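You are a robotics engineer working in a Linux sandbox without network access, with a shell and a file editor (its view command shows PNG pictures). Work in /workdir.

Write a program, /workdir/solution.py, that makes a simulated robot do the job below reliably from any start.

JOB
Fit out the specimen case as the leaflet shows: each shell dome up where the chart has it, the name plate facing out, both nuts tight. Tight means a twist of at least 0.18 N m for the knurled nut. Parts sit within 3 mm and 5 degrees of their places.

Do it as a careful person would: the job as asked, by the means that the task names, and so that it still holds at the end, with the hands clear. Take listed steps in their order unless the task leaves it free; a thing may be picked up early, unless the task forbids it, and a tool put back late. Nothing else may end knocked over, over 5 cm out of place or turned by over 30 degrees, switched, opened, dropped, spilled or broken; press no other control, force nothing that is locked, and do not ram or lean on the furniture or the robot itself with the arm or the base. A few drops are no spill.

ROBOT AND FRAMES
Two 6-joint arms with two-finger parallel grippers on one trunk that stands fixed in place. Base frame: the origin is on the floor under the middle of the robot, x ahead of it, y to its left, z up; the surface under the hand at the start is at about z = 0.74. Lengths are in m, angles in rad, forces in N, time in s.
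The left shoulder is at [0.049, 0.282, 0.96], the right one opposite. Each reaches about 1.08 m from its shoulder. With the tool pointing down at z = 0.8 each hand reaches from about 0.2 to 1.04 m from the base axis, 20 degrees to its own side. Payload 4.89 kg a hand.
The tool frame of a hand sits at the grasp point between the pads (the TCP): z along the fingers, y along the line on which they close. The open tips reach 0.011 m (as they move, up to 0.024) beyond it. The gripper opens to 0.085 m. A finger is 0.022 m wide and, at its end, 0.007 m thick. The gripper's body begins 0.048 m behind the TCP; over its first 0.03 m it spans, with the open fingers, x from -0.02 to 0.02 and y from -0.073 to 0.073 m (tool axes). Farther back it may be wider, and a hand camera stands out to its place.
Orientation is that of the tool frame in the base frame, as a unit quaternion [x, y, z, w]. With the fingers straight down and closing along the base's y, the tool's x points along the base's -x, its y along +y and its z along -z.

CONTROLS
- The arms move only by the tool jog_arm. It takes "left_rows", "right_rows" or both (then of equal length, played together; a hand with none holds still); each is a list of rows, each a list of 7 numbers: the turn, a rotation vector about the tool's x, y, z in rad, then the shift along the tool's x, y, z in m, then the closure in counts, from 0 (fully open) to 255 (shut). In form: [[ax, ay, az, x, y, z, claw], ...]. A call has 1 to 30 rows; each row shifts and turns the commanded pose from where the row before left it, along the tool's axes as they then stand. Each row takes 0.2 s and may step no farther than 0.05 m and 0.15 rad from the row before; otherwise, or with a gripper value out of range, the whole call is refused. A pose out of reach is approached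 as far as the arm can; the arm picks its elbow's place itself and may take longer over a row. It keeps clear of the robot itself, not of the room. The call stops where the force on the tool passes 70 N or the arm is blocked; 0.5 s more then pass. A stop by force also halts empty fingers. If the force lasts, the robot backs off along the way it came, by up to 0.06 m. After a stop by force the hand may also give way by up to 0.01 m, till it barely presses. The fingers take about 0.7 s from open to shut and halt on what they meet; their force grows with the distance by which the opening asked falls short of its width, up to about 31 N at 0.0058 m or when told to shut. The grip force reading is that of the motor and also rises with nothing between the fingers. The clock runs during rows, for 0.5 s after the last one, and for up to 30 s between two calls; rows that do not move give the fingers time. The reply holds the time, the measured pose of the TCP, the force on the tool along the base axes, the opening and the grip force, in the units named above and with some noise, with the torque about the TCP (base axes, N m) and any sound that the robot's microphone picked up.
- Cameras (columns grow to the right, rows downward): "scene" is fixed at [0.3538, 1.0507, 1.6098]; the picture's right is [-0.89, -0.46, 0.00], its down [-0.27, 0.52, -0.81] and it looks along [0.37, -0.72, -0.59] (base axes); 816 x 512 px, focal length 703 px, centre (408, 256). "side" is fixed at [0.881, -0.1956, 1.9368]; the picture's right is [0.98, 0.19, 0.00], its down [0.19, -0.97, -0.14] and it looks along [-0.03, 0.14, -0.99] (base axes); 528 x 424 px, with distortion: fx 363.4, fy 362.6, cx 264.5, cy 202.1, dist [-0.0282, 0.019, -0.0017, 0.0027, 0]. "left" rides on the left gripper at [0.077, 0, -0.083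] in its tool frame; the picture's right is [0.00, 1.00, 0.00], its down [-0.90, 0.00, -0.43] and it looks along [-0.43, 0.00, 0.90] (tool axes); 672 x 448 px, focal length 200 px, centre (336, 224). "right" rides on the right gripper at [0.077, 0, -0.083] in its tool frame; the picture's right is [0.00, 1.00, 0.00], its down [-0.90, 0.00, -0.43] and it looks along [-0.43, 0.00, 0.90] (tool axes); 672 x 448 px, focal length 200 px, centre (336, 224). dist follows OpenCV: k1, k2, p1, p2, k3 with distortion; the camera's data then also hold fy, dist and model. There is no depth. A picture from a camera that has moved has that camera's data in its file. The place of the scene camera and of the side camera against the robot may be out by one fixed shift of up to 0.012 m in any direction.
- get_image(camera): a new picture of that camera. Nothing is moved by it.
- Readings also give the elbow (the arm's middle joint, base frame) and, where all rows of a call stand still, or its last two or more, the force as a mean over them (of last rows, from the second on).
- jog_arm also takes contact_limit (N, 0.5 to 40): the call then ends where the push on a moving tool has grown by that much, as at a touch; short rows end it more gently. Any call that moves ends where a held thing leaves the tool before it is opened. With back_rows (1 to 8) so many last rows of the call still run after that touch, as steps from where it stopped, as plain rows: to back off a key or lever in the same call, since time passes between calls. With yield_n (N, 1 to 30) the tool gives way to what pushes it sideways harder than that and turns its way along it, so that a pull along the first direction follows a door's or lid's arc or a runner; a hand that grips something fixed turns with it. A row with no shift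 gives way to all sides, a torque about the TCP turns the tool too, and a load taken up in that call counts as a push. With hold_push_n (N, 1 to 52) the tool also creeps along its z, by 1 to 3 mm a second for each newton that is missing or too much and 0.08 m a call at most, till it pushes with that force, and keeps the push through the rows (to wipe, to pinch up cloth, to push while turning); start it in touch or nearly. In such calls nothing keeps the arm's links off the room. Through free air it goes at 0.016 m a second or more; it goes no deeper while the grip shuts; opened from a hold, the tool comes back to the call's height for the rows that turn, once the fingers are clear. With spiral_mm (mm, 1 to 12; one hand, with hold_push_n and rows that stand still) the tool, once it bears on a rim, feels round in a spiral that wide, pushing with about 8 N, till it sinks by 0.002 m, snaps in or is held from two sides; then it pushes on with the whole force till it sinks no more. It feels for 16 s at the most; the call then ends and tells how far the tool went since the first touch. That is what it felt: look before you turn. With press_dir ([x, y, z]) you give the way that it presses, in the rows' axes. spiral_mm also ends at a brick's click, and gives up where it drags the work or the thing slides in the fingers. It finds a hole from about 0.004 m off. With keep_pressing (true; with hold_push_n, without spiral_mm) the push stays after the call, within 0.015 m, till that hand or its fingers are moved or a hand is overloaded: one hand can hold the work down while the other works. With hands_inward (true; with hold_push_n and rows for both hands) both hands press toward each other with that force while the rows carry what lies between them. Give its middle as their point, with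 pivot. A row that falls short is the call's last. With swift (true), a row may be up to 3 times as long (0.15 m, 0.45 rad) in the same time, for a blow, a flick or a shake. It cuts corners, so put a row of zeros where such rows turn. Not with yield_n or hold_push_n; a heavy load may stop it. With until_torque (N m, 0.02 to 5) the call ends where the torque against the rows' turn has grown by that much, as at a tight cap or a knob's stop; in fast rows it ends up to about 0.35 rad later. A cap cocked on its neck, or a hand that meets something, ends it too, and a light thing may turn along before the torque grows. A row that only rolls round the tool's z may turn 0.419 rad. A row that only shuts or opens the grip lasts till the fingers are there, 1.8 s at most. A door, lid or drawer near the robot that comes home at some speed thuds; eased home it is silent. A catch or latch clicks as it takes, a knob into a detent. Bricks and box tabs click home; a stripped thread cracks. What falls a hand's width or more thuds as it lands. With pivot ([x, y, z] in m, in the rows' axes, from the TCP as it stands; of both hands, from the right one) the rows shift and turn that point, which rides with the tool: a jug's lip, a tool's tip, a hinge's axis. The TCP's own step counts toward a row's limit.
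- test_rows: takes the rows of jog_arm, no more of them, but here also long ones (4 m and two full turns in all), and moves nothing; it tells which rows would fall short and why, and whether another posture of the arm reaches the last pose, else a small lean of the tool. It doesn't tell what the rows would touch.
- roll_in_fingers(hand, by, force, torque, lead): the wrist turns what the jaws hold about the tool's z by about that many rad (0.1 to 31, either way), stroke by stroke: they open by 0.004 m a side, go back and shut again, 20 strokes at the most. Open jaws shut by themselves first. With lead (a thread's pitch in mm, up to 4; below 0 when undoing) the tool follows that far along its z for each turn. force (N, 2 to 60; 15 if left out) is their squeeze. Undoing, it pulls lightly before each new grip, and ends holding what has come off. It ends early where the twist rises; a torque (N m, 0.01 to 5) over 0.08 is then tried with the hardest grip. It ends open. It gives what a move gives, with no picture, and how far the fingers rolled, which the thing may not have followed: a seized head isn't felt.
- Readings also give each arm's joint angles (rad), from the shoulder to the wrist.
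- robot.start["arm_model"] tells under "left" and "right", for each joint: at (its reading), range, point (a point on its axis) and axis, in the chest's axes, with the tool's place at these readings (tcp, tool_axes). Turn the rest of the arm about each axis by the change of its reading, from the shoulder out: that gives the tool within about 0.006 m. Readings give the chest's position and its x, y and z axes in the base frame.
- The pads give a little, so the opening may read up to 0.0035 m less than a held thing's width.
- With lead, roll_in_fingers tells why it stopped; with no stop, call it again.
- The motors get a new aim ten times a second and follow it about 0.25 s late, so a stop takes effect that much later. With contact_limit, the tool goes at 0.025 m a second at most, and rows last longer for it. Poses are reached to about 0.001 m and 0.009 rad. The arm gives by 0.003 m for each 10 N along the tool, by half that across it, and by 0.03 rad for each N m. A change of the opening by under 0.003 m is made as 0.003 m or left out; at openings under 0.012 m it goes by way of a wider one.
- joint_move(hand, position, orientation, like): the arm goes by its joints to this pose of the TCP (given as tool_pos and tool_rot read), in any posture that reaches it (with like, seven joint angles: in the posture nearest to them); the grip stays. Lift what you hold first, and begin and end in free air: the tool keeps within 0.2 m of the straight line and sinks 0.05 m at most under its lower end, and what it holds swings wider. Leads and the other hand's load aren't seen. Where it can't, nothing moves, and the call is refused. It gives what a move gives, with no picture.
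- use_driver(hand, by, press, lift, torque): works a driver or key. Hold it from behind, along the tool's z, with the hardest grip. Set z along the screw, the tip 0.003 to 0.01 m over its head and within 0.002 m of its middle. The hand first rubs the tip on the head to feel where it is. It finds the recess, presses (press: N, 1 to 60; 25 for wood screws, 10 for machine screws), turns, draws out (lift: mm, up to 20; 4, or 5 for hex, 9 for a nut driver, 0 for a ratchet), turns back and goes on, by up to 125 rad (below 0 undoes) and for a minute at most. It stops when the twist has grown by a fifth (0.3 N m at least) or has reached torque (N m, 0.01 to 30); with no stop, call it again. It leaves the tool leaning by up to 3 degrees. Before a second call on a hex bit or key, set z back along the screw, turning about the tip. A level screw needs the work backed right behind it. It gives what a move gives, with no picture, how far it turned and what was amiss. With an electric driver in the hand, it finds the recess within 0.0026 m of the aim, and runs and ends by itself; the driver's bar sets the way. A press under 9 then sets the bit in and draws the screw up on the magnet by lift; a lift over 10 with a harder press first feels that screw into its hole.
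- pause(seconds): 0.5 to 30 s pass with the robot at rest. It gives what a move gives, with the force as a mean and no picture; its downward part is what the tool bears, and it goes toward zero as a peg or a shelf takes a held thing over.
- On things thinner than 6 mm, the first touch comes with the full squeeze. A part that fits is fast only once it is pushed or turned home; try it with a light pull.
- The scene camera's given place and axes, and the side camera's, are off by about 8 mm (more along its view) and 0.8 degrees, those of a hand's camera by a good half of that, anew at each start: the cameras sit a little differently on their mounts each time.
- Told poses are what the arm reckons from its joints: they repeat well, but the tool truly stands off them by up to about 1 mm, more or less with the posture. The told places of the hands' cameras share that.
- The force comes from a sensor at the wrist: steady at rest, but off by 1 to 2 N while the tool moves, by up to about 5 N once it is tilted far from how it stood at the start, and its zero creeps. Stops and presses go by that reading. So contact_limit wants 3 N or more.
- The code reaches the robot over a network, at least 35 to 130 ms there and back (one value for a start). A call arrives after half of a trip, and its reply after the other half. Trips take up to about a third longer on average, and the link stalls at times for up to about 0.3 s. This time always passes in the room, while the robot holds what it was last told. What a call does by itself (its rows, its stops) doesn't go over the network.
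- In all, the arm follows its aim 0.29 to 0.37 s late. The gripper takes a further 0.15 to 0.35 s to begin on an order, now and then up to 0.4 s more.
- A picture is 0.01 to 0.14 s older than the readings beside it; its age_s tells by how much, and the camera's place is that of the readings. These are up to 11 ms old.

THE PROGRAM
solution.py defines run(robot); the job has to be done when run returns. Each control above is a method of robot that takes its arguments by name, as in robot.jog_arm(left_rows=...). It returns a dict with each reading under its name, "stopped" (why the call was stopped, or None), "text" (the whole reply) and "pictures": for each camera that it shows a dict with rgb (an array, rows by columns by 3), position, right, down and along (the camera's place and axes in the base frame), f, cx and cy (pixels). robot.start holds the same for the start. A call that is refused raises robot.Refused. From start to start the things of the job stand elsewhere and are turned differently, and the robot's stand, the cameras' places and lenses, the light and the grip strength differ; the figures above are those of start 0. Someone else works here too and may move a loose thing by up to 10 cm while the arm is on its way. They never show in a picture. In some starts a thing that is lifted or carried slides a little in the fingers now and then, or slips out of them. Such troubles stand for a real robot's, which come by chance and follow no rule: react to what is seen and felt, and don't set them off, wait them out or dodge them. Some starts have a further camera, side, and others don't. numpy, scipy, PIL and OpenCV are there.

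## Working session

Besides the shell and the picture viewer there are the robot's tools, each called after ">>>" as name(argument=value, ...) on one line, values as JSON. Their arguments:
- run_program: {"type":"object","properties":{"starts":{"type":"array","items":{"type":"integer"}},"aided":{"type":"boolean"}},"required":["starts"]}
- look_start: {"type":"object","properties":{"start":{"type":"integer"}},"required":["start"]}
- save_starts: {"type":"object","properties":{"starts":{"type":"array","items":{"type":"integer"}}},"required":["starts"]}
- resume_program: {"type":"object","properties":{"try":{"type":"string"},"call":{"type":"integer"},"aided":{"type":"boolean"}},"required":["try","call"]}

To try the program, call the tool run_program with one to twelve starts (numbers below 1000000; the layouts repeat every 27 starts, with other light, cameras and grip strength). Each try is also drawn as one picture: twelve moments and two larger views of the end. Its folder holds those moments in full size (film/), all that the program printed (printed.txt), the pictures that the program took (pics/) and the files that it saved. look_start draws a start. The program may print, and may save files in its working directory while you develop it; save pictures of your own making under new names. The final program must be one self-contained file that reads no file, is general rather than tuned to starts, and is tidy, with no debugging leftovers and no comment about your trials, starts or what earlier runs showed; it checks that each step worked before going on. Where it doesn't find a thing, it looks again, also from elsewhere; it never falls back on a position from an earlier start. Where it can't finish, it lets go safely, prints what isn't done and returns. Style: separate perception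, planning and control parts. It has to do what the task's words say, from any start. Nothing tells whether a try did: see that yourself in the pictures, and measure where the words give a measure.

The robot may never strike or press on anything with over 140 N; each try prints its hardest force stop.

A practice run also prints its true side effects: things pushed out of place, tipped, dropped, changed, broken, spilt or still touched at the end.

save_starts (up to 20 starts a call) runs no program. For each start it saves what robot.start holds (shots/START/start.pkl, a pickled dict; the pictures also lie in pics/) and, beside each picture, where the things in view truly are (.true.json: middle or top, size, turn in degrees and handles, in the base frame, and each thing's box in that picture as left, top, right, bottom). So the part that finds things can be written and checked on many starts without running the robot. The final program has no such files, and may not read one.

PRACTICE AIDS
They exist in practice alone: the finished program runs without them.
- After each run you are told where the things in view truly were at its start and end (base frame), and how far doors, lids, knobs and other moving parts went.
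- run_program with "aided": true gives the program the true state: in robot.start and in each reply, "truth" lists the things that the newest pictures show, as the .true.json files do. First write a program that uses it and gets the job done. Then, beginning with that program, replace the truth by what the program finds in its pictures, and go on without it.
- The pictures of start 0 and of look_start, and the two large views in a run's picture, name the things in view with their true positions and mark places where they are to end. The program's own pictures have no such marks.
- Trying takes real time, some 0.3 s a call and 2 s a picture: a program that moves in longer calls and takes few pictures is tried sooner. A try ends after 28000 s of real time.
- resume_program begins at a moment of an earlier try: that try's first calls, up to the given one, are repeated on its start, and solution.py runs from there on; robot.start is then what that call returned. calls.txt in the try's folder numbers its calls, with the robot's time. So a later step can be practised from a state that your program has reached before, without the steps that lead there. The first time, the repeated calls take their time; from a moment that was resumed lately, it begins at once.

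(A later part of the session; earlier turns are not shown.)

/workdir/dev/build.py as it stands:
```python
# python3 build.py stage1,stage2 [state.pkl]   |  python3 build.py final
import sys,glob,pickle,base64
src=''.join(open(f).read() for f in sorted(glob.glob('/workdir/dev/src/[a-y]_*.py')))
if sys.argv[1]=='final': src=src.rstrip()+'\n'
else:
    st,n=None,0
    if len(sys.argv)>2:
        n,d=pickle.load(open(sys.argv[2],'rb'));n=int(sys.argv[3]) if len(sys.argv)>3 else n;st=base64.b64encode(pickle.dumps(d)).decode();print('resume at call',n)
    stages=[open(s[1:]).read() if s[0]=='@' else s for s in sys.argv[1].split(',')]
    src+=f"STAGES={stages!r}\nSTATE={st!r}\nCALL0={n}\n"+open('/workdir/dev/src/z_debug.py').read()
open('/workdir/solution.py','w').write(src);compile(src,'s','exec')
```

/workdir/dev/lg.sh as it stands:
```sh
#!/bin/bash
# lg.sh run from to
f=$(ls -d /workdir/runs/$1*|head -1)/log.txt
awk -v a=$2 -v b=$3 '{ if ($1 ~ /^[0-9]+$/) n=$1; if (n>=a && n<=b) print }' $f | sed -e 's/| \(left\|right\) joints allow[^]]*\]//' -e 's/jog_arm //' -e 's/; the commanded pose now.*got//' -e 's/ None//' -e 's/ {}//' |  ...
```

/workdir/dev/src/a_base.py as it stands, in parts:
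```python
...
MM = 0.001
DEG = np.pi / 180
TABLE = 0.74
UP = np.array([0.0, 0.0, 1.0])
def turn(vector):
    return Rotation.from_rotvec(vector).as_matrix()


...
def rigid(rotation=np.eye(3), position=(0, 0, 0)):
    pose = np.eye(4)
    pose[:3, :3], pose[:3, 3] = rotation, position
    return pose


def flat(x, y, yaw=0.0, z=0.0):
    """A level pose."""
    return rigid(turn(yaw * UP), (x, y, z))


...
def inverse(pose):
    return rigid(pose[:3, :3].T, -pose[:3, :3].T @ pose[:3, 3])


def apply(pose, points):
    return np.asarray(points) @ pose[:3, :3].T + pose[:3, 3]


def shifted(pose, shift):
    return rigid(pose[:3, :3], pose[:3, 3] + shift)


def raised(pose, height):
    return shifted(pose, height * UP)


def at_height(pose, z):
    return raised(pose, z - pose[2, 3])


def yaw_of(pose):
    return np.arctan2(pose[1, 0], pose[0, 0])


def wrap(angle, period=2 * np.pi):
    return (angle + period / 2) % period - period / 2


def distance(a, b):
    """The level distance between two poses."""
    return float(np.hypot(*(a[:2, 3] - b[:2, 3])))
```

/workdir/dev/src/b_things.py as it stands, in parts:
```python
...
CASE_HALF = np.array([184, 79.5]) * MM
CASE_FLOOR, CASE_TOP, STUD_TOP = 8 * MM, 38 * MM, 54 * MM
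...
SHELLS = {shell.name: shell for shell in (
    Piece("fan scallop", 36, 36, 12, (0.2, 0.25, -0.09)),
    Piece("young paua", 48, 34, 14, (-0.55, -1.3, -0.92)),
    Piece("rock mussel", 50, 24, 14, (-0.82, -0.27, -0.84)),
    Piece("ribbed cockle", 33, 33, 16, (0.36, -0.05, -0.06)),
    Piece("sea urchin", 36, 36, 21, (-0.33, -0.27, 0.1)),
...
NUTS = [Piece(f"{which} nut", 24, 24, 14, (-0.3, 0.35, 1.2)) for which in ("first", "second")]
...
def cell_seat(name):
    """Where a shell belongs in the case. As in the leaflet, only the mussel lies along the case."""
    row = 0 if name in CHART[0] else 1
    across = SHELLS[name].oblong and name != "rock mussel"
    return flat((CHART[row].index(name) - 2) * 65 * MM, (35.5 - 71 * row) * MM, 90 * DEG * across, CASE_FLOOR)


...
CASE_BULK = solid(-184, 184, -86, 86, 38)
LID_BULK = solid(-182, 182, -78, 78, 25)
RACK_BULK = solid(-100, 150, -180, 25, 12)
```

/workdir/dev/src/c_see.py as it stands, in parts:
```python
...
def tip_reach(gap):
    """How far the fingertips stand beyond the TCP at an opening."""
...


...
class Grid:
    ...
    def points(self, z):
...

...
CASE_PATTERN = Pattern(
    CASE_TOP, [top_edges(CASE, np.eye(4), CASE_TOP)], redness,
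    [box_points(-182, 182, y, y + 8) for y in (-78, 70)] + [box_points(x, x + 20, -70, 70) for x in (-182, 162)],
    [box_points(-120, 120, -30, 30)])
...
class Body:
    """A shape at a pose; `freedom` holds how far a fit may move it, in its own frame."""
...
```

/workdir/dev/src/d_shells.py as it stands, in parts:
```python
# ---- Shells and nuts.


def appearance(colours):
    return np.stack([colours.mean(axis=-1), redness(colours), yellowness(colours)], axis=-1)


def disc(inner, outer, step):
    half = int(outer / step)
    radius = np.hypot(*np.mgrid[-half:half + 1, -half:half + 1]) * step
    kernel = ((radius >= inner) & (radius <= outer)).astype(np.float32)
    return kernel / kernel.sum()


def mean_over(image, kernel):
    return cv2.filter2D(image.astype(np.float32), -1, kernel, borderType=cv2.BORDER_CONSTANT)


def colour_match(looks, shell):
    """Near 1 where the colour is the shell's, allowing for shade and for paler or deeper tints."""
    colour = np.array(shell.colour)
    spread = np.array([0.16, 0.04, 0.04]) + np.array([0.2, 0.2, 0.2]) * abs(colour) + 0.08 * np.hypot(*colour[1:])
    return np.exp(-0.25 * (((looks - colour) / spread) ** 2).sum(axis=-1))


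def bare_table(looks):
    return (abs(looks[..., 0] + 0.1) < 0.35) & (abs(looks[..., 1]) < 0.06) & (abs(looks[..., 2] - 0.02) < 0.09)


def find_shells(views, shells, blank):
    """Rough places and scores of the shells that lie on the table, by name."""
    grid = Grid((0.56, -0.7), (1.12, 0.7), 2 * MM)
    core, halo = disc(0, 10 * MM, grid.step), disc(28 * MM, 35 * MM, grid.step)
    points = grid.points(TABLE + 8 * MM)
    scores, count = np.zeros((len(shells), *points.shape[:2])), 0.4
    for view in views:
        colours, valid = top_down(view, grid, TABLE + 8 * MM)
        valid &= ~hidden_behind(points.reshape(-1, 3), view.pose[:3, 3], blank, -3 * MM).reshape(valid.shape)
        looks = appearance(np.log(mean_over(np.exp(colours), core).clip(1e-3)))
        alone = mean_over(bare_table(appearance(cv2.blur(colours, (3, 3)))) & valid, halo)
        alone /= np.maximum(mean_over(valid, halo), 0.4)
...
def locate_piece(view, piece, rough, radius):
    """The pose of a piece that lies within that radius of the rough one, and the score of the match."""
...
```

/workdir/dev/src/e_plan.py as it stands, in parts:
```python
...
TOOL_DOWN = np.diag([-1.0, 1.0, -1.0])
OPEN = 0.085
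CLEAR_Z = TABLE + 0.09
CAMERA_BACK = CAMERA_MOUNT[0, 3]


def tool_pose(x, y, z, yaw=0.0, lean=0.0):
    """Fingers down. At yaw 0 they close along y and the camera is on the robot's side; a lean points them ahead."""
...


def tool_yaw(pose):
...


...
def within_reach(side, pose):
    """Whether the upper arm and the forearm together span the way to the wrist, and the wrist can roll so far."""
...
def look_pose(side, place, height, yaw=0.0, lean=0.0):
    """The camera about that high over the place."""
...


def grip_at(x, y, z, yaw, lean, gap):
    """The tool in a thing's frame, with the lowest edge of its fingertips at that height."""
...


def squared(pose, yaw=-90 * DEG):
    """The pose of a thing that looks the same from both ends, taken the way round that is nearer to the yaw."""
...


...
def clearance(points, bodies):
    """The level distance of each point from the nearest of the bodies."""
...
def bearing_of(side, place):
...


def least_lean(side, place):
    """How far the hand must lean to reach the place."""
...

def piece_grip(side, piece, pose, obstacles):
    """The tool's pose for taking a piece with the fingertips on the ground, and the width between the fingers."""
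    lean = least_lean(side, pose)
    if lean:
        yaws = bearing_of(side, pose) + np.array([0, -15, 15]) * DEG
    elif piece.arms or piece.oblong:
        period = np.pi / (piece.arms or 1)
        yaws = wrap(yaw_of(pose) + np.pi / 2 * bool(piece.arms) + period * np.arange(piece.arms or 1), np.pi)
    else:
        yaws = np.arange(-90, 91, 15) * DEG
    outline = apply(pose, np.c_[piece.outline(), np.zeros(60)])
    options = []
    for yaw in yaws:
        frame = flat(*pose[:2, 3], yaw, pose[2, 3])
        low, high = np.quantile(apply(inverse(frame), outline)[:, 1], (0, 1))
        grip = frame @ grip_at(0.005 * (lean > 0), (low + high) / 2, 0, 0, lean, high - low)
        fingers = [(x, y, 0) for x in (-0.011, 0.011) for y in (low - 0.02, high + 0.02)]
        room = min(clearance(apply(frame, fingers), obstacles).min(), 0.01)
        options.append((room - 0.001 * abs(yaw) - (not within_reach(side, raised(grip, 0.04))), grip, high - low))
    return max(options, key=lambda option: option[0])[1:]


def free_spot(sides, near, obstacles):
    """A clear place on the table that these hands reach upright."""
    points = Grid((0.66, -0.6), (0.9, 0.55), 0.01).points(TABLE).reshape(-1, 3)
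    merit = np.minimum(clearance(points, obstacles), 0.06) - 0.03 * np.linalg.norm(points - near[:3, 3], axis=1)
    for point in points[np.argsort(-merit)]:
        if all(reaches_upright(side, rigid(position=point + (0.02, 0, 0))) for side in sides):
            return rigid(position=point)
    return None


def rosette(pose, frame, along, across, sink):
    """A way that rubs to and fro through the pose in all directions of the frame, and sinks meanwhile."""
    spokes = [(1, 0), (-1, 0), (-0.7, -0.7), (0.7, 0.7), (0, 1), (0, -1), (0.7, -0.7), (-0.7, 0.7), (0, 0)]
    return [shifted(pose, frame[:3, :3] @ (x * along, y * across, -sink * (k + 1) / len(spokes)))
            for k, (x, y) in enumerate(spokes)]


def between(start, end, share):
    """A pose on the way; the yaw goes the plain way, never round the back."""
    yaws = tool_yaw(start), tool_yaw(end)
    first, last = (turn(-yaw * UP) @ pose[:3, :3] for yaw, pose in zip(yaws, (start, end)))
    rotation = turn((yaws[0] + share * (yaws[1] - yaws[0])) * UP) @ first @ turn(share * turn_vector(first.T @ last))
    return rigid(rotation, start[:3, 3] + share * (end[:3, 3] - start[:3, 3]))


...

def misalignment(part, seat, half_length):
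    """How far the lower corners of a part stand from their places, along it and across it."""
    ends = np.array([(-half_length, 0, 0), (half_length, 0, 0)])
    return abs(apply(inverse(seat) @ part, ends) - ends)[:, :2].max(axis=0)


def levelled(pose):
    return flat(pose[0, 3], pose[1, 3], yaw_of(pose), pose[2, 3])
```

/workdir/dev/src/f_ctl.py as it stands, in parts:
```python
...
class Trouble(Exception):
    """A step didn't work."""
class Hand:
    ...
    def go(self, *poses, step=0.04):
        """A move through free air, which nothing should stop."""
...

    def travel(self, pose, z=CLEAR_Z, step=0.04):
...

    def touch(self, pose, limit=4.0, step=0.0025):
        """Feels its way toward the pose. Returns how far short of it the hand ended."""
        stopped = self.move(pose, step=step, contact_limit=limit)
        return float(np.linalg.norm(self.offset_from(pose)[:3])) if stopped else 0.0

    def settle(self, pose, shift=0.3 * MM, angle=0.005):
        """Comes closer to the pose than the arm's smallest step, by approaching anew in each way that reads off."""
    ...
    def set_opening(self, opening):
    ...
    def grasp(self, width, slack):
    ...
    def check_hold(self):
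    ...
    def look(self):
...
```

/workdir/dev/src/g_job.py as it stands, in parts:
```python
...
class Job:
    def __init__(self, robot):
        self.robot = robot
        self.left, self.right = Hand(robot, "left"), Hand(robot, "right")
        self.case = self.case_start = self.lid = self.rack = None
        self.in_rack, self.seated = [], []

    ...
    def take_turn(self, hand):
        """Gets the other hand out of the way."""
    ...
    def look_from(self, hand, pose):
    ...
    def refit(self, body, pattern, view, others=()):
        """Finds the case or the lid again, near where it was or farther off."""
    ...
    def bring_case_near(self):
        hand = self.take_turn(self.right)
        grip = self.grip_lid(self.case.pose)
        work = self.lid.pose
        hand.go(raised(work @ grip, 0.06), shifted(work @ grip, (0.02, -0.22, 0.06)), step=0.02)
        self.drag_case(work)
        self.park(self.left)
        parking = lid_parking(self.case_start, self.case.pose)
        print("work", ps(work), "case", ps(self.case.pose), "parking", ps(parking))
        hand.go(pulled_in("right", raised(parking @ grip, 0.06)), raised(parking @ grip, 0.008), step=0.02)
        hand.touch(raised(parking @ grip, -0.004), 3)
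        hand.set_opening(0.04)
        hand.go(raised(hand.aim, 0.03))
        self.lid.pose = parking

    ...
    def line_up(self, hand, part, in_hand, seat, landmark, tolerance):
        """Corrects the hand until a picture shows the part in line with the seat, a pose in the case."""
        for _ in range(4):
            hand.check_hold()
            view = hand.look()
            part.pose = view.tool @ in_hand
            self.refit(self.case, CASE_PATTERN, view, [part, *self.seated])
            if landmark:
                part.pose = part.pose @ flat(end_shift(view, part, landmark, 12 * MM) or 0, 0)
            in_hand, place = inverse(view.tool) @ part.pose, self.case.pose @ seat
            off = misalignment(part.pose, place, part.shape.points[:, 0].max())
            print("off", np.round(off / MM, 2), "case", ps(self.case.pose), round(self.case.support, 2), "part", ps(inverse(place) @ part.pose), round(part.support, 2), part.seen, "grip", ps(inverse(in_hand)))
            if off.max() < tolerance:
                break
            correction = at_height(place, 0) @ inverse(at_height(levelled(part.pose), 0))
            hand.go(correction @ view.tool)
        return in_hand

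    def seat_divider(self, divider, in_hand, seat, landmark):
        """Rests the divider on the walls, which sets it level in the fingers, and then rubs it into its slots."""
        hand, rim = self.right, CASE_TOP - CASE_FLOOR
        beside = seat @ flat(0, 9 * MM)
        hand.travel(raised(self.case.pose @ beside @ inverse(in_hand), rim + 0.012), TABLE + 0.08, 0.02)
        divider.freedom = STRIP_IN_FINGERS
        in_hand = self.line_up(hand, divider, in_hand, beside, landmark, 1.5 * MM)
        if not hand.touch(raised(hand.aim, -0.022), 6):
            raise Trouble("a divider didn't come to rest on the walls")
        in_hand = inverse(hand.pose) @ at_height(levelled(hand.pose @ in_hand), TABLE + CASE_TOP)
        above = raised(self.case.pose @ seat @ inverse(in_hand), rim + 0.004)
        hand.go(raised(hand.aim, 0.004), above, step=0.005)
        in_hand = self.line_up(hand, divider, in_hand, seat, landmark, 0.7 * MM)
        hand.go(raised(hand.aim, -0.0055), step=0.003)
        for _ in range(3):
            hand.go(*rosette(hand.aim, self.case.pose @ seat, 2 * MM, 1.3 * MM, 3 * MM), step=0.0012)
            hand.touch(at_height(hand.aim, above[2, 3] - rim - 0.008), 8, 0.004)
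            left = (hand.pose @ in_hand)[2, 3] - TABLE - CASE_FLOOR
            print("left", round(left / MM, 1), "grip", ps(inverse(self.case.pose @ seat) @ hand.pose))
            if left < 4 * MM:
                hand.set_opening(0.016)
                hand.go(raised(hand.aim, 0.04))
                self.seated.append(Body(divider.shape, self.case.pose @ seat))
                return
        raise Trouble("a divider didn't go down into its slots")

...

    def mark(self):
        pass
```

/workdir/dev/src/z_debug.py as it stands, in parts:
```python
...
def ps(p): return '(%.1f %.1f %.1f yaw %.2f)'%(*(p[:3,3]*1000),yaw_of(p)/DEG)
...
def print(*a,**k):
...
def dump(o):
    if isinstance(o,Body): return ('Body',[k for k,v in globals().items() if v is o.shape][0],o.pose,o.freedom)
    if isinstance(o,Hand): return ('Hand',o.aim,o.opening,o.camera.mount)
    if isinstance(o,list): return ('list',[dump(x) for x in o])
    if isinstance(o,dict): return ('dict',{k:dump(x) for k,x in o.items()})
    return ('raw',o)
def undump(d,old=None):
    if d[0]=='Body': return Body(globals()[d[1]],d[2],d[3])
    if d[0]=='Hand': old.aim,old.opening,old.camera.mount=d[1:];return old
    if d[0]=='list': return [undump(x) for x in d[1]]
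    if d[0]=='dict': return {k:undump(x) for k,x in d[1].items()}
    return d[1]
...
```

>>> resume_program(try="018_start0", call=59)

```text
start 0: the program ran to its end; ended at 354 s after 147 calls; force stops 0; side effects: none; picture: runs/020_start0/film.png
truly, at the start (base frame, m): specimen case middle [0.901, -0.05, 0.767], turned -90.0 degrees; long divider middle [0.812, -0.284, 0.761], turned -5.0 degrees; short divider middle [0.922, -0.4, 0.761], turned -95.0 degrees; short divider middle [0.88, -0.396, 0.761], turned -95.0 degrees; short divider middle [0.838, -0.392, 0.761], turned -95.0 degrees; short divider middle [0.796, -0.388, 0.761], turned -95.0 degrees; name plate middle [0.733, -0.382, 0.762], turned -95.0 degrees; fan scallop middle [0.645, 0.409, 0.746], turned -157.0 degrees; young paua middle [0.854, 0.272, 0.747], turned -160.0 degrees; rock mussel middle [0.808, 0.39, 0.747], turned 52.0 degrees; ribbed cockle middle [0.879, 0.18, 0.748], turned 41.0 degrees; sea urchin middle [0.781, 0.246, 0.75], turned 57.0 degrees; spotted cowrie middle [0.654, 0.238, 0.75], turned 173.0 degrees; turban snail middle [0.712, 0.423, 0.752], turned 104.0 degrees; violet snail middle [0.688, 0.299, 0.75], turned -143.0 degrees; cushion star middle [0.914, 0.395, 0.746], turned 99.0 degrees
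truly, at the end (base frame, m): specimen case middle [0.679, -0.021, 0.767], turned -94.0 degrees; long divider middle [0.683, -0.021, 0.761], turned 86.0 degrees; short divider middle [0.675, -0.119, 0.761], turned -4.0 degrees; short divider middle [0.68, -0.054, 0.761], turned -4.0 degrees; short divider middle [0.685, 0.011, 0.761], turned -4.0 degrees; short divider middle [0.69, 0.076, 0.761], turned -4.0 degrees; name plate middle [0.732, -0.382, 0.762], turned -95.0 degrees; fan scallop middle [0.645, 0.409, 0.746], turned -157.0 degrees; young paua middle [0.854, 0.272, 0.747], turned -160.0 degrees; rock mussel middle [0.808, 0.39, 0.747], turned 52.0 degrees; ribbed cockle middle [0.879, 0.18, 0.748], turned 41.0 degrees; sea urchin middle [0.781, 0.246, 0.75], turned 57.0 degrees; spotted cowrie middle [0.654, 0.238, 0.75], turned 173.0 degrees; turban snail middle [0.712, 0.423, 0.752], turned 104.0 degrees; violet snail middle [0.688, 0.299, 0.75], turned -143.0 degrees; cushion star middle [0.914, 0.395, 0.746], turned 99.0 degrees
[0.51 0.37] case (681.9 -21.8 740.0 yaw -94.28) 0.87 part (-0.5 0.1 42.1 yaw -0.22) 0.83 48 grip (18.9 0.0 32.3 yaw -179.91)
off [0.08 1.06] case (681.9 -21.9 740.0 yaw -94.28) 0.86 part (0.1 0.8 33.8 yaw -0.24) 0.86 50 grip (18.9 0.0 32.5 yaw -179.91)
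off [0.11 1.1 ] case (681.9 -21.9 740.0 yaw -94.28) 0.84 part (0.1 0.8 33.6 yaw -0.27) 0.86 50 grip (18.9 0.1 32.5 yaw -179.88)
off [0.02 1.08] case (682.0 -21.9 740.0 yaw -94.28) 0.83 part (0.0 0.8 33.7 yaw -0.24) 0.86 50 grip (19.0 0.0 32.5 yaw -179.92)
off [0.6  0.52] case (682.1 -21.9 740.0 yaw -94.28) 0.87 part (0.6 -0.2 33.7 yaw -0.25) 0.84 50 grip (18.9 0.0 32.5 yaw -179.91)
left -0.4 grip (18.7 -0.2 32.1 yaw 179.81)
rack fit (878.7 -397.8 748.0 yaw -95.50) 0.9444444444444444
off [1.58 0.66] case (682.1 -21.9 740.0 yaw -94.33) 0.83 part (-1.6 0.5 42.4 yaw -0.11) 0.96 48 grip (19.8 -0.0 32.2 yaw -179.95)
off [1.42 0.71] case (682.2 -22.0 740.0 yaw -94.31) 0.85 part (1.4 -0.6 42.5 yaw -0.12) 0.88 50 grip (19.0 -0.0 32.2 yaw -179.97)
off [0.57 0.74] case (682.2 -22.1 740.0 yaw -94.32) 0.89 part (0.6 -0.5 34.2 yaw -0.16) 0.88 50 grip (19.0 -0.0 32.1 yaw -179.93)
off [0.48 0.63] case (682.2 -22.0 740.0 yaw -94.32) 0.88 part (0.5 -0.4 34.2 yaw -0.17) 1.0 50 grip (19.0 -0.0 32.1 yaw -179.92)
left -0.0 grip (19.1 -0.2 32.1 yaw 179.96)
rack fit (920.6 -401.6 748.0 yaw -95.45) 0.9351851851851852
off [1.08 0.47] case (682.4 -22.1 740.0 yaw -94.33) 0.82 part (-1.1 -0.3 41.6 yaw -0.12) 1.0 48 grip (18.9 -0.1 32.6 yaw 179.98)
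off [1.23 0.61] case (682.4 -22.1 740.0 yaw -94.33) 0.86 part (1.2 -0.2 33.8 yaw -0.31) 0.96 50 grip (18.9 0.1 32.4 yaw -179.92)
off [0.37 0.95] case (682.4 -22.3 740.0 yaw -94.30) 0.87 part (-0.4 0.5 33.8 yaw -0.34) 1.0 50 grip (19.0 0.1 32.4 yaw -179.90)
off [0.32 0.69] case (682.4 -22.0 740.0 yaw -94.32) 0.82 part (-0.3 0.2 33.7 yaw -0.36) 0.88 50 grip (19.0 0.1 32.4 yaw -179.88)
left 0.1 grip (18.7 -0.2 32.5 yaw 179.73)
DONE fit_shorts call 162 case (682.4 -22.0 740.0 yaw -94.32)
yaw 90 gap 46 0.046 tips above floor 20.3 [0.3 0.  1.1]
yaw 90 gap 43 0.0428 tips above floor 20.2 [ 0.5 -0.3  0.7]
yaw 90 gap 40 0.04 tips above floor 20.1 [ 0.3 -0.2  0. ]
yaw 90 gap 37 0.0365 tips above floor 18.7 [0.7 0.8 0.4]
yaw 90 gap 34 0.0335 tips above floor 3.1 [ 0.4  0.  -0.6]
yaw 0 gap 49 0.0493 tips above floor 24.2 [-0.2  0.3  0.4]
yaw 0 gap 46 0.046 tips above floor 23.8 [0.2 0.  0.7]
yaw 0 gap 43 0.0428 tips above floor 22.3 [0.6 0.1 0. ]
yaw 0 gap 40 0.0393 tips above floor 14.9 [ 0.8  0.7 -2.6]
```

```bash
cd /workdir/dev; ./lg.sh 020 60 100 175; cat > x2.py <<'EOF'
c=squared(job.case.pose)
for yaw,gaps in((41,(52,49,46,43,40)),(0,(38,36))):
    for g in gaps:
        R.opening=g*MM;P=c@flat(0,-0.0355)@grip_at(0,0,0.008,yaw*DEG,0,g*MM)
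        R.travel(raised(P,0.045));R.settle(raised(P,0.045),0.3*MM);s=R.touch(raised(P,-0.003),3)
        print('yaw',yaw,'gap',g,R.gap,'tips above floor',round((s-0.003)*1000,1),R.force);R.go(raised(P,0.045))
EOF
python3 build.py @x2.py ../runs/020_start0/state_fit_shorts.pkl
```

```text
60 right 12 t 127.6 [0.8575, -0.2903, 0.8321] [0.047, 0.999, 0.001, -0.003] F [0.1, 0.7, 0.2] M [-0.11, 0.01, -0.01] gap 0.0848 0.1 
61 get_image right
   # rack fit (810.7 -285.0 748.0 yaw -5.36) 0.8947368421052632
62 right 4 t 130.0 [0.8101, -0.2844, 0.803] [0.047, 0.999, 0.001, 0.0] F [-0.1, 0.2, 0.4] M [-0.04, 0.0, 0.0] gap 0.0175 0.1 
63 right 6 {'contact_limit': 4.0} t 131.8 [0.8105, -0.2844, 0.781] [0.047, 0.999, 0.001, 0.0] F [0.2, 0.1, 0.0] M [-0.01, 0.03, 0.03] gap 0.0175 0.0 
64 right 1 t 133.2 [0.8105, -0.2844, 0.7809] [0.047, 0.999, 0.001, 0.0] F [0.1, 0.1, 0.0] M [-0.02, 0.02, 0.03] gap 0.0047 28.3 
65 right 2 t 134.3 [0.8103, -0.2844, 0.7954] [0.047, 0.999, 0.001, 0.0] F [-0.2, 0.3, -0.4] M [-0.05, -0.02, -0.01] gap 0.0047 28.5 
66 right 24 t 139.7 [0.6879, -0.0364, 0.8223] [0.708, -0.706, -0.002, -0.001] F [0.2, -0.2, -0.4] M [0.04, 0.02, 0.0] gap 0.0047 28.1 
67 get_image right
   # off [14.14 27.63] case (683.1 -22.5 740.0 yaw -94.40) 0.89 part (-13.6 -14.8 41.4 yaw 4.49) 0.86 119 grip (0.2 -0.0 32.9 yaw -179.95)
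68 right 1 t 141.1 [0.6741, -0.022, 0.8222] [-0.682, 0.731, 0.002, 0.0] F [0.1, 0.0, 0.0] M [0.02, 0.0, 0.01] gap 0.0047 28.6 
69 get_image right
   # off [0.35 1.14] case (682.9 -22.4 740.0 yaw -94.39) 0.86 part (-0.4 -0.2 41.3 yaw 0.33) 0.85 117 grip (0.2 0.0 32.9 yaw -179.91)
70 right 9 {'contact_limit': 6} t 143.2 [0.6741, -0.0215, 0.8109] [-0.679, 0.734, 0.002, 0.0] F [-0.7, -0.2, 0.6] M [-0.09, -0.08, 0.02] gap 0.0047 28.4 stopped in row 8 (righ
71 right 3 t 144.5 [0.6824, -0.0219, 0.8146] [-0.679, 0.734, 0.002, 0.0] F [0.1, 0.2, -0.6] M [-0.03, 0.01, 0.0] gap 0.0047 28.5 
72 get_image right
   # off [0.32 1.11] case (682.9 -22.4 740.0 yaw -94.37) 0.9 part (0.3 0.5 33.7 yaw -0.19) 0.8 117 grip (0.1 0.0 32.9 yaw -179.89)
73 right 1 t 145.4 [0.6824, -0.0219, 0.8145] [-0.679, 0.734, 0.002, 0.0] F [-0.5, 0.0, -0.6] M [-0.03, -0.07, -0.01] gap 0.0047 28.6 
74 get_image right
   # off [0.21 1.19] case (682.9 -22.3 740.0 yaw -94.35) 0.91 part (0.2 0.6 33.6 yaw -0.22) 0.8 118 grip (0.1 0.0 32.9 yaw -179.89)
75 right 1 t 146.3 [0.6824, -0.0219, 0.8145] [-0.679, 0.734, 0.002, 0.0] F [-0.2, 0.1, -0.6] M [-0.03, -0.03, -0.01] gap 0.0047 28.3 
76 get_image right
   # off [0.28 1.13] case (682.9 -22.3 740.0 yaw -94.36) 0.88 part (0.3 0.5 33.6 yaw -0.20) 0.79 117 grip (0.1 0.0 32.9 yaw -179.89)
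77 right 1 t 147.3 [0.6824, -0.0219, 0.8145] [-0.679, 0.734, 0.002, 0.0] F [-0.2, 0.0, -0.7] M [-0.01, -0.04, -0.01] gap 0.0047 28.6 
78 get_image right
   # off [0.24 1.13] case (682.9 -22.3 740.0 yaw -94.36) 0.89 part (0.2 0.5 33.6 yaw -0.20) 0.8 117 grip (0.1 0.0 32.9 yaw -179.89)
79 right 1 t 148.2 [0.6824, -0.0219, 0.8145] [-0.679, 0.734, 0.002, 0.0] F [-0.3, 0.0, -0.8] M [-0.01, -0.06, -0.01] gap 0.0047 28.1 
80 right 2 t 149.2 [0.6827, -0.022, 0.8091] [-0.679, 0.734, 0.003, 0.002] F [0.5, -0.8, 0.2] M [0.03, -0.09, 0.08] gap 0.0047 28.7 
81 right 22 t 154.2 [0.6832, -0.0223, 0.8053] [-0.679, 0.734, 0.002, 0.0] F [-0.1, 0.4, -0.5] M [-0.07, 0.01, 0.01] gap 0.0047 28.2 
82 right 8 {'contact_limit': 8} t 156.7 [0.6829, -0.0217, 0.7809] [-0.679, 0.734, -0.001, -0.002] F [0.1, 0.1, -0.1] M [-0.04, 0.0, 0.0] gap 0.0047 28.1 stopped in row 8 (righ
   # left 0.0 grip (0.6 0.1 32.9 yaw 179.90)
83 right 1 t 158.1 [0.6829, -0.0218, 0.7809] [-0.679, 0.734, 0.004, 0.0] F [0.6, 0.4, -0.5] M [-0.06, 0.1, -0.01] gap 0.016 0.0 
84 right 2 t 159.3 [0.6826, -0.0221, 0.821] [-0.679, 0.734, 0.004, 0.0] F [0.2, 0.1, -0.5] M [-0.01, 0.01, -0.01] gap 0.016 0.1 
   # DONE fit_long call 84 case (682.9 -22.3 740.0 yaw -94.36)
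85 right 25 t 164.9 [0.7906, -0.4365, 0.8305] [0.74, 0.673, 0.001, -0.002] F [0.2, 0.6, 0.1] M [-0.08, 0.04, -0.02] gap 0.0853 0.1 
86 get_image right
   # rack fit (795.4 -389.9 748.0 yaw -95.45) 0.9444444444444444
87 right 3 t 167.3 [0.7933, -0.4065, 0.8025] [0.739, 0.674, 0.0, -0.001] F [-0.1, 0.5, -0.4] M [-0.05, -0.01, -0.01] gap 0.018 0.1 
88 right 6 {'contact_limit': 4.0} t 169.1 [0.7932, -0.4063, 0.7799] [0.739, 0.674, 0.0, -0.001] F [0.3, 0.0, 0.0] M [0.0, 0.05, 0.0] gap 0.018 0.0 
89 right 1 t 170.3 [0.7932, -0.4063, 0.7799] [0.739, 0.674, 0.0, -0.001] F [0.3, 0.7, 0.4] M [-0.09, 0.04, 0.0] gap 0.0047 28.4 
90 right 2 t 171.3 [0.7936, -0.4061, 0.7945] [0.739, 0.674, 0.0, -0.001] F [-0.1, 0.3, -1.3] M [-0.03, -0.03, -0.03] gap 0.0047 28.4 
91 right 28 t 177.6 [0.707, 0.0823, 0.8232] [0.038, 0.999, 0.001, 0.002] F [0.2, 0.2, -0.1] M [-0.02, 0.03, -0.02] gap 0.0047 28.5 
92 get_image right
   # off [1.42 0.86] case (682.5 -21.9 740.0 yaw -94.39) 0.84 part (-1.4 -0.7 43.2 yaw 0.13) 0.98 48 grip (18.0 -0.0 31.9 yaw -179.98)
93 right 9 {'contact_limit': 6} t 179.9 [0.707, 0.0822, 0.8101] [0.038, 0.999, 0.0, -0.001] F [0.2, 0.3, 0.4] M [-0.04, 0.04, 0.01] gap 0.0047 28.2 stopped in row 8 (right han
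94 right 3 t 181.1 [0.7076, 0.0737, 0.8138] [0.038, 0.999, 0.001, -0.001] F [0.3, 0.2, 0.0] M [-0.04, 0.05, -0.01] gap 0.0047 28.3 
95 get_image right
   # off [0.53 0.31] case (682.6 -22.0 740.0 yaw -94.37) 0.84 part (-0.5 -0.2 33.7 yaw 0.09) 0.96 48 grip (18.1 0.0 32.1 yaw -179.93)
96 right 2 t 182.2 [0.7076, 0.0742, 0.8085] [0.038, 0.999, 0.001, -0.002] F [0.4, 0.3, 0.5] M [-0.01, 0.11, -0.03] gap 0.0047 28.6 
97 right 22 t 187.3 [0.7072, 0.0736, 0.8047] [0.038, 0.999, 0.001, -0.001] F [0.3, 0.8, -0.5] M [-0.08, 0.06, 0.0] gap 0.0047 28.2 
98 right 8 {'contact_limit': 8} t 189.8 [0.7069, 0.0737, 0.7802] [0.038, 0.999, 0.0, -0.001] F [0.1, 0.3, 0.5] M [-0.04, 0.02, 0.01] gap 0.0047 28.2 stopped in row 8 (right ha
   # left 0.1 grip (16.9 -0.2 32.2 yaw -179.99)
99 right 1 t 191.0 [0.7068, 0.0737, 0.7802] [0.038, 0.999, 0.0, -0.001] F [0.2, 0.4, 0.3] M [-0.05, 0.03, 0.03] gap 0.016 0.0 
100 right 2 t 192.1 [0.7072, 0.0737, 0.8194] [0.038, 0.999, 0.0, -0.001] F [-0.2, 0.5, -0.6] M [-0.06, -0.03, -0.01] gap 0.016 0.1 
resume at call 162
```

>>> resume_program(try="020_start0", call=162)

```text
start 0: the program ran to its end; ended at 356 s after 38 calls; force stops 0; side effects: none; picture: runs/021_start0/film.png
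truly, at the start (base frame, m): specimen case middle [0.901, -0.05, 0.767], turned -90.0 degrees; long divider middle [0.812, -0.284, 0.761], turned -5.0 degrees; short divider middle [0.922, -0.4, 0.761], turned -95.0 degrees; short divider middle [0.88, -0.396, 0.761], turned -95.0 degrees; short divider middle [0.838, -0.392, 0.761], turned -95.0 degrees; short divider middle [0.796, -0.388, 0.761], turned -95.0 degrees; name plate middle [0.733, -0.382, 0.762], turned -95.0 degrees; fan scallop middle [0.645, 0.409, 0.746], turned -157.0 degrees; young paua middle [0.854, 0.272, 0.747], turned -160.0 degrees; rock mussel middle [0.808, 0.39, 0.747], turned 52.0 degrees; ribbed cockle middle [0.879, 0.18, 0.748], turned 41.0 degrees; sea urchin middle [0.781, 0.246, 0.75], turned 57.0 degrees; spotted cowrie middle [0.654, 0.238, 0.75], turned 173.0 degrees; turban snail middle [0.712, 0.423, 0.752], turned 104.0 degrees; violet snail middle [0.688, 0.299, 0.75], turned -143.0 degrees; cushion star middle [0.914, 0.395, 0.746], turned 99.0 degrees
truly, at the end (base frame, m): specimen case middle [0.68, -0.021, 0.767], turned -94.0 degrees; long divider middle [0.683, -0.021, 0.761], turned 86.0 degrees; short divider middle [0.676, -0.118, 0.761], turned -4.0 degrees; short divider middle [0.681, -0.054, 0.761], turned -4.0 degrees; short divider middle [0.686, 0.012, 0.761], turned -4.0 degrees; short divider middle [0.69, 0.076, 0.761], turned -4.0 degrees; name plate middle [0.732, -0.382, 0.762], turned -95.0 degrees; fan scallop middle [0.645, 0.409, 0.746], turned -157.0 degrees; young paua middle [0.854, 0.272, 0.747], turned -160.0 degrees; rock mussel middle [0.808, 0.39, 0.747], turned 52.0 degrees; ribbed cockle middle [0.879, 0.18, 0.748], turned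 41.0 degrees; sea urchin middle [0.781, 0.246, 0.75], turned 57.0 degrees; spotted cowrie middle [0.654, 0.238, 0.75], turned 173.0 degrees; turban snail middle [0.712, 0.423, 0.752], turned 104.0 degrees; violet snail middle [0.688, 0.299, 0.75], turned -143.0 degrees; cushion star middle [0.914, 0.395, 0.746], turned 99.0 degrees
yaw 41 gap 52 0.052 tips above floor 24.5 [0.4 0.2 1. ]
yaw 41 gap 49 0.0488 tips above floor 12.1 [ 0.8 -0.2 -0.4]
yaw 41 gap 46 0.046 tips above floor -0.2 [0.2 0.3 0.6]
yaw 41 gap 43 0.0428 tips above floor -0.2 [0.7 0.  0.9]
yaw 41 gap 40 0.04 tips above floor -0.1 [0.2 0.6 0.9]
yaw 0 gap 38 0.0367 tips above floor 0.1 [ 0.  -0.4  0.7]
yaw 0 gap 36 0.0367 tips above floor -0.1 [-0.1 -0.2  0.5]
```

```bash
cd /workdir/dev
python3 - <<'EOF'
p='src/e_plan.py';s=open(p).read()
a=s.index('def piece_grip');b=s.index('def free_spot')
s=s[:a]+'''DIAGONAL = 41 * DEG


def closing_yaws(piece):
    """The tool's yaws against a piece with which the fingers hold it and also fit into its cell."""
    if piece.arms:
        return np.pi / 2 + np.arange(piece.arms) * np.pi / piece.arms
    if not piece.oblong:
        return np.arange(0, 180, 15) * DEG
    return np.array([0.0] if piece.width < 28 else [np.pi / 2 - DIAGONAL, np.pi / 2 + DIAGONAL])


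def piece_grip(side, piece, pose, obstacles, yaws=None):
    """The tool's pose for taking a piece with the fingertips on the ground, and the width between the fingers."""
    lean = least_lean(side, pose)
    if lean:
        yaws = bearing_of(side, pose) + np.array([0, -15, 15]) * DEG
    elif yaws is None:
        yaws = yaw_of(pose) + closing_yaws(piece)
    outline = apply(pose, np.c_[piece.outline(), np.zeros(60)])
    options = []
    for yaw in wrap(yaws, np.pi):
        frame = flat(*pose[:2, 3], yaw, pose[2, 3])
        low, high = np.quantile(apply(inverse(frame), outline)[:, 1], (0, 1))
        grip = frame @ grip_at(0.005 * (lean > 0), (low + high) / 2, 0, 0, lean, high - low)
        fingers = [(x, y, 0) for x in (-0.011, 0.011) for y in (low - 0.02, high + 0.02)]
        room = min(clearance(apply(frame, fingers), obstacles).min(), 0.01)
        options.append((room - 0.001 * abs(yaw) - (not within_reach(side, raised(grip, 0.04))), grip, high - low))
    return max(options, key=lambda option: option[0])[1:]


def tool_for(place, in_hand, yaw):
    """The tool, turned to that yaw or its opposite, such that what it holds is at the place."""
    pose = rigid(turn(wrap(yaw, np.pi) * UP) @ TOOL_DOWN)
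    return shifted(pose, place[:3, 3] - (pose @ in_hand)[:3, 3])


'''+s[b:]
a=s.index('def rosette');b=s.index('def between')
s=s[:a]+'''def spiral(pose, radius, sink):
    """A way that rubs round the pose in widening turns, sinks meanwhile, and ends in the middle."""
    shares = np.sqrt(np.arange(1, 41) / 40)
    turns = [(radius * k * np.cos(6 * np.pi * k), radius * k * np.sin(6 * np.pi * k), -sink * k * k) for k in shares]
    return [shifted(pose, shift) for shift in turns] + [raised(pose, -sink)]


'''+s[b:]
a=s.index('def misalignment');b=s.index('def levelled')
s=s[:a]+s[b:]
s=s.replace("CLEAR_Z = TABLE + 0.09\n","CLEAR_Z = TABLE + 0.09\nCARRY_Z = TABLE + STUD_TOP + 0.01\n")
open(p,'w').write(s)

p='src/f_ctl.py';s=open(p).read()
s=s.replace('''    def touch(self''','''    def carry(self, pose, in_hand, step=0.02):
        """Travels with the underside of what it holds above all that stands on the table."""
        self.travel(pose, CARRY_Z - (pose @ in_hand)[2, 3] + pose[2, 3], step)
        self.check_hold()

    def touch(self''')
open(p,'w').write(s)

p='src/g_job.py';s=open(p).read()
s=s.replace('''            off = misalignment(part.pose, place, part.shape.points[:, 0].max())
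            print("off", np.round(off / MM, 2), "case"''','''            off = inverse(place) @ part.pose
            print("case"''').replace("if off.max() < tolerance:","if abs(off[:2, 3]).max() < tolerance and abs(yaw_of(off)) < tolerance / 0.12:")
s=s.replace("hand.travel(raised(self.case.pose @ beside @ inverse(in_hand), rim + 0.012), TABLE + 0.08, 0.02)","hand.carry(raised(self.case.pose @ beside @ inverse(in_hand), rim + 0.012), in_hand)")
s=s.replace("hand.go(*rosette(hand.aim, self.case.pose @ seat, 2 * MM, 1.3 * MM, 3 * MM), step=0.0012)","hand.go(*spiral(hand.aim, 2.2 * MM, 3 * MM))")
s=s.replace("raised(work @ grip, 0.06), shifted(work @ grip, (0.02, -0.22, 0.06))","raised(work @ grip, 0.066), shifted(work @ grip, (0.02, -0.22, 0.066))").replace('raised(parking @ grip, 0.06)','raised(parking @ grip, 0.066)')
s=s.replace("self.in_rack, self.seated = [], []","self.in_rack, self.seated, self.pieces = [], [], {}")
s=s.replace('''    def mark(self):''','''    # ---- Shells and nuts

    def obstacles(self, but=None):
        return ([Body(CASE_BULK, self.case.pose), Body(LID_BULK, self.lid.pose), Body(RACK_BULK, self.rack)]
                + [Body(piece.bulk, pose) for piece, pose in self.pieces.items() if piece is not but])

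    def in_case(self, pose):
        return (abs((inverse(self.case.pose) @ pose)[:2, 3]) < CASE_HALF).all()

    def survey_shells(self):
        hand = self.take_turn(self.left)
        y = self.case.pose[1, 3]
        views = [self.look_from(hand, tool_pose(x, y + dy, z)) for x, dy, z in ((0.88, 0.2, 0.92), (0.86, 0.45, 0.95), (0.74, 0.36, 0.92))]
        found = find_shells(views, list(SHELLS.values()), self.obstacles())
        for name, (pose, score) in found.items():
            print(name, ps(pose), round(score, 2))
            self.pieces[SHELLS[name]] = pose

    def sight(self, hand, piece):
        """Finds a piece exactly, from straight above."""
        for _ in range(3):
            rough = self.pieces[piece]
            lean = least_lean(hand.side, rough)
            view = self.look_from(hand, look_pose(hand.side, rough, 0.165 + 0.03 * (lean > 0), 0, lean))
            if self.in_case(rough):
                self.refit(self.case, CASE_PATTERN, view, self.seated)
            pose, score = locate_piece(view, piece, rough, 0.02)
            print("sight", piece.name, ps(pose), round(score, 2), "in case", ps(inverse(self.case.pose) @ pose))
            self.pieces[piece] = pose
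            if distance(pose, rough) < 0.012:
                return pose
        raise Trouble(f"the {piece.name} wasn't found")

    def take_piece(self, hand, piece, yaws=None):
        pose = self.pieces[piece]
        grip, width = piece_grip(hand.side, piece, pose, self.obstacles(piece), yaws)
        hand.opening = width + (0.004 if self.in_case(pose) else 0.012)
        spare = tip_reach(width) - tip_reach(hand.opening)
        hand.travel(raised(grip, 0.045 if self.in_case(pose) else 0.03))
        short = hand.touch(raised(grip, -spare - 0.004), 3)
        print("take", piece.name, "width", round(width / MM, 1), "short", round(short / MM, 1), "yaw", round(tool_yaw(grip) / DEG))
        if short > 0.009:
            raise Trouble(f"the fingers met something beside the {piece.name}")
        hand.go(raised(hand.aim, spare + 0.0012))
        hand.grasp(width, 0.02)
        print("gap", hand.gap)
        return inverse(hand.pose) @ pose

    def put_piece(self, hand, piece, in_hand, pose):
        """Lowers what the hand holds until it bears, and lets go."""
        short = hand.touch(raised(pose, -0.004), 3)
        print("put", round(short / MM, 1), hand.gap)
        self.pieces[piece] = at_height(levelled(hand.pose @ in_hand), (pose @ in_hand)[2, 3])
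        hand.set_opening(hand.gap + 0.0045)
        hand.go(raised(hand.aim, 0.035), step=0.01)

    def relay(self, hand, piece, other):
        """Brings a piece to where the other hand, which may be the same, can take it upright."""
        spot = free_spot({hand.side, other.side}, self.pieces[piece], self.obstacles(piece))
        in_hand = self.take_piece(hand, piece)
        pose = shifted(hand.pose, spot[:3, 3] - self.pieces[piece][:3, 3])
        hand.carry(raised(pose, 0.012), in_hand)
        self.put_piece(hand, piece, in_hand, pose)

    def hands_for(self, piece, place):
        """The hand that takes the piece where it lies, and the hand that puts it in its place."""
        hands = (self.left, self.right)
        costs = {(taker, putter): least_lean(taker.side, self.pieces[piece]) + 9 * least_lean(putter.side, place)
                 + 0.01 * (taker is not putter) + 0.001 * (taker.aim[2, 3] > 0.97) for taker in hands for putter in hands}
        return min(costs, key=costs.get)

    def place_shell(self, shell):
        seat = cell_seat(shell.name)
        for attempt in range(5):
            hand, putter = self.hands_for(shell, self.case.pose @ seat)
            pose = self.sight(self.take_turn(hand), shell)
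            off = inverse(self.case.pose @ seat) @ pose
            if np.hypot(*off[:2, 3]) < 2.2 * MM and (not shell.oblong or abs(wrap(yaw_of(off), np.pi)) < 4 * DEG):
                return
            if hand is not putter or least_lean(hand.side, pose):
                self.relay(hand, shell, putter)
                continue
            diagonals = yaw_of(self.case.pose) + np.array([DIAGONAL, -DIAGONAL])
            in_hand = self.take_piece(hand, shell, diagonals if self.in_case(pose) and not shell.oblong else None)
            place = self.case.pose @ seat
            yaw = tool_yaw(place @ inverse(in_hand)) if shell.oblong else min(diagonals, key=lambda d: abs(wrap(d, np.pi) - tool_yaw(hand.aim)))
            hand.carry(raised(tool_for(place, in_hand, yaw), 0.04), in_hand)
            self.refit(self.case, CASE_PATTERN, hand.look(), self.seated)
            goal = tool_for(self.case.pose @ seat, in_hand, yaw + yaw_of(inverse(place) @ self.case.pose @ seat))
            hand.go(raised(goal, 0.04))
            self.put_piece(hand, shell, in_hand, goal)

    def place_shells(self):
        for shell in sorted(SHELLS.values(), key=lambda shell: (self.case.pose @ cell_seat(shell.name))[1, 3]):
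            self.place_shell(shell)

    def mark(self):''')
open(p,'w').write(s)

p='src/z_debug.py';s=open(p).read()
s=s.replace("return ('dict',{k:dump(x) for k,x in o.items()})","return ('dict',{getattr(k,'name',k):dump(x) for k,x in o.items()})").replace("return {k:undump(x) for k,x in d[1].items()}","return {{**SHELLS,**{n.name:n for n in NUTS}}.get(k,k):undump(x) for k,x in d[1].items()}")
open(p,'w').write(s)
EOF
python3 build.py survey_shells,place_shells ../runs/020_start0/state_fit_shorts.pkl
```

```text
resume at call 162
```

>>> resume_program(try="020_start0", call=162)

```text
start 0: the program ran to its end; ended at 378 s after 47 calls; force stops 0; side effects: sc short0 is still touched; picture: runs/022_start0/film.png
truly, at the start (base frame, m): specimen case middle [0.901, -0.05, 0.767], turned -90.0 degrees; long divider middle [0.812, -0.284, 0.761], turned -5.0 degrees; short divider middle [0.922, -0.4, 0.761], turned -95.0 degrees; short divider middle [0.88, -0.396, 0.761], turned -95.0 degrees; short divider middle [0.838, -0.392, 0.761], turned -95.0 degrees; short divider middle [0.796, -0.388, 0.761], turned -95.0 degrees; name plate middle [0.733, -0.382, 0.762], turned -95.0 degrees; fan scallop middle [0.645, 0.409, 0.746], turned -157.0 degrees; young paua middle [0.854, 0.272, 0.747], turned -160.0 degrees; rock mussel middle [0.808, 0.39, 0.747], turned 52.0 degrees; ribbed cockle middle [0.879, 0.18, 0.748], turned 41.0 degrees; sea urchin middle [0.781, 0.246, 0.75], turned 57.0 degrees; spotted cowrie middle [0.654, 0.238, 0.75], turned 173.0 degrees; turban snail middle [0.712, 0.423, 0.752], turned 104.0 degrees; violet snail middle [0.688, 0.299, 0.75], turned -143.0 degrees; cushion star middle [0.914, 0.395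, 0.746], turned 99.0 degrees
truly, at the end (base frame, m): specimen case middle [0.68, -0.021, 0.767], turned -94.0 degrees; long divider middle [0.683, -0.021, 0.761], turned 86.0 degrees; short divider middle [0.676, -0.119, 0.761], turned -4.0 degrees; short divider middle [0.681, -0.054, 0.761], turned -4.0 degrees; short divider middle [0.685, 0.011, 0.761], turned -4.0 degrees; short divider middle [0.69, 0.076, 0.761], turned -4.0 degrees; name plate middle [0.732, -0.382, 0.762], turned -95.0 degrees; fan scallop middle [0.645, 0.409, 0.746], turned -157.0 degrees; young paua middle [0.854, 0.272, 0.747], turned -160.0 degrees; rock mussel middle [0.808, 0.39, 0.747], turned 52.0 degrees; ribbed cockle middle [0.879, 0.18, 0.748], turned 41.0 degrees; sea urchin middle [0.709, -0.153, 0.758], turned 102.0 degrees; spotted cowrie middle [0.654, 0.238, 0.75], turned 173.0 degrees; turban snail middle [0.712, 0.423, 0.752], turned 104.0 degrees; violet snail middle [0.688, 0.299, 0.75], turned -143.0 degrees; cushion star middle [0.914, 0.395, 0.746], turned 99.0 degrees
fan scallop (646.0 408.0 740.0 yaw 0.00) 0.7
young paua (858.0 274.0 740.0 yaw 0.00) 0.74
rock mussel (808.0 390.0 740.0 yaw 0.00) 0.77
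ribbed cockle (878.0 180.0 740.0 yaw 0.00) 0.8
sea urchin (788.0 250.0 740.0 yaw 0.00) 0.72
spotted cowrie (662.0 242.0 740.0 yaw 0.00) 0.63
turban snail (710.0 424.0 740.0 yaw 0.00) 0.64
violet snail (690.0 306.0 740.0 yaw 0.00) 0.67
cushion star (910.0 392.0 740.0 yaw 0.00) 0.81
wedge clam (954.0 192.0 740.0 yaw 0.00) 0.73
DONE survey_shells call 169 case (682.4 -22.0 740.0 yaw -94.32)
sight sea urchin (781.6 246.0 740.0 yaw 0.00) 0.78 in case (-274.8 78.7 0.0 yaw 94.32)
take sea urchin width 36.0 short 4.4 yaw 0
gap 0.0348
put 4.2 0.0348
sight sea urchin (709.8 -152.9 748.0 yaw 0.00) 0.92 in case (129.2 35.5 8.0 yaw 94.34)
sight wedge clam (957.2 190.9 740.0 yaw 174.50) 0.96 in case (-232.3 256.2 0.0 yaw -91.16)
take wedge clam width 30.2 short 4.7 yaw 1
gap 0.028
put 5.3 0.0272
sight wedge clam (781.4 221.1 740.0 yaw 174.50) 1.13 in case (-249.1 78.6 0.0 yaw -91.16)
take wedge clam width 38.6 short 4.8 yaw 43
gap 0.0348
put 5.1 0.0275
sight wedge clam (645.3 -145.0 748.0 yaw 35.00) 1.3 in case (126.1 -29.3 8.0 yaw 129.26)
take wedge clam width 38.6 short 30.3 yaw -14
Traceback (most recent call last):
  File "solution.py", line 1422, in run
    getattr(job,st)() if st.isidentifier() else exec(st,dict(globals(),job=job,R=job.right,L=job.left))
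    ~~~~~~~~~~~~~~~^^
  File "solution.py", line 1370, in place_shells
    self.place_shell(shell)
    ~~~~~~~~~~~~~~~~^^^^^^^
  File "solution.py", line 1359, in place_shell
    in_hand = self.take_piece(hand, shell, diagonals if self.in_case(pose) and not shell.oblong else None)
  File "solution.py", line 1318, in take_piece
    raise Trouble(f"the fingers met something beside the {piece.name}")
<run_path>.Trouble: the fingers met something beside the wedge clam
```

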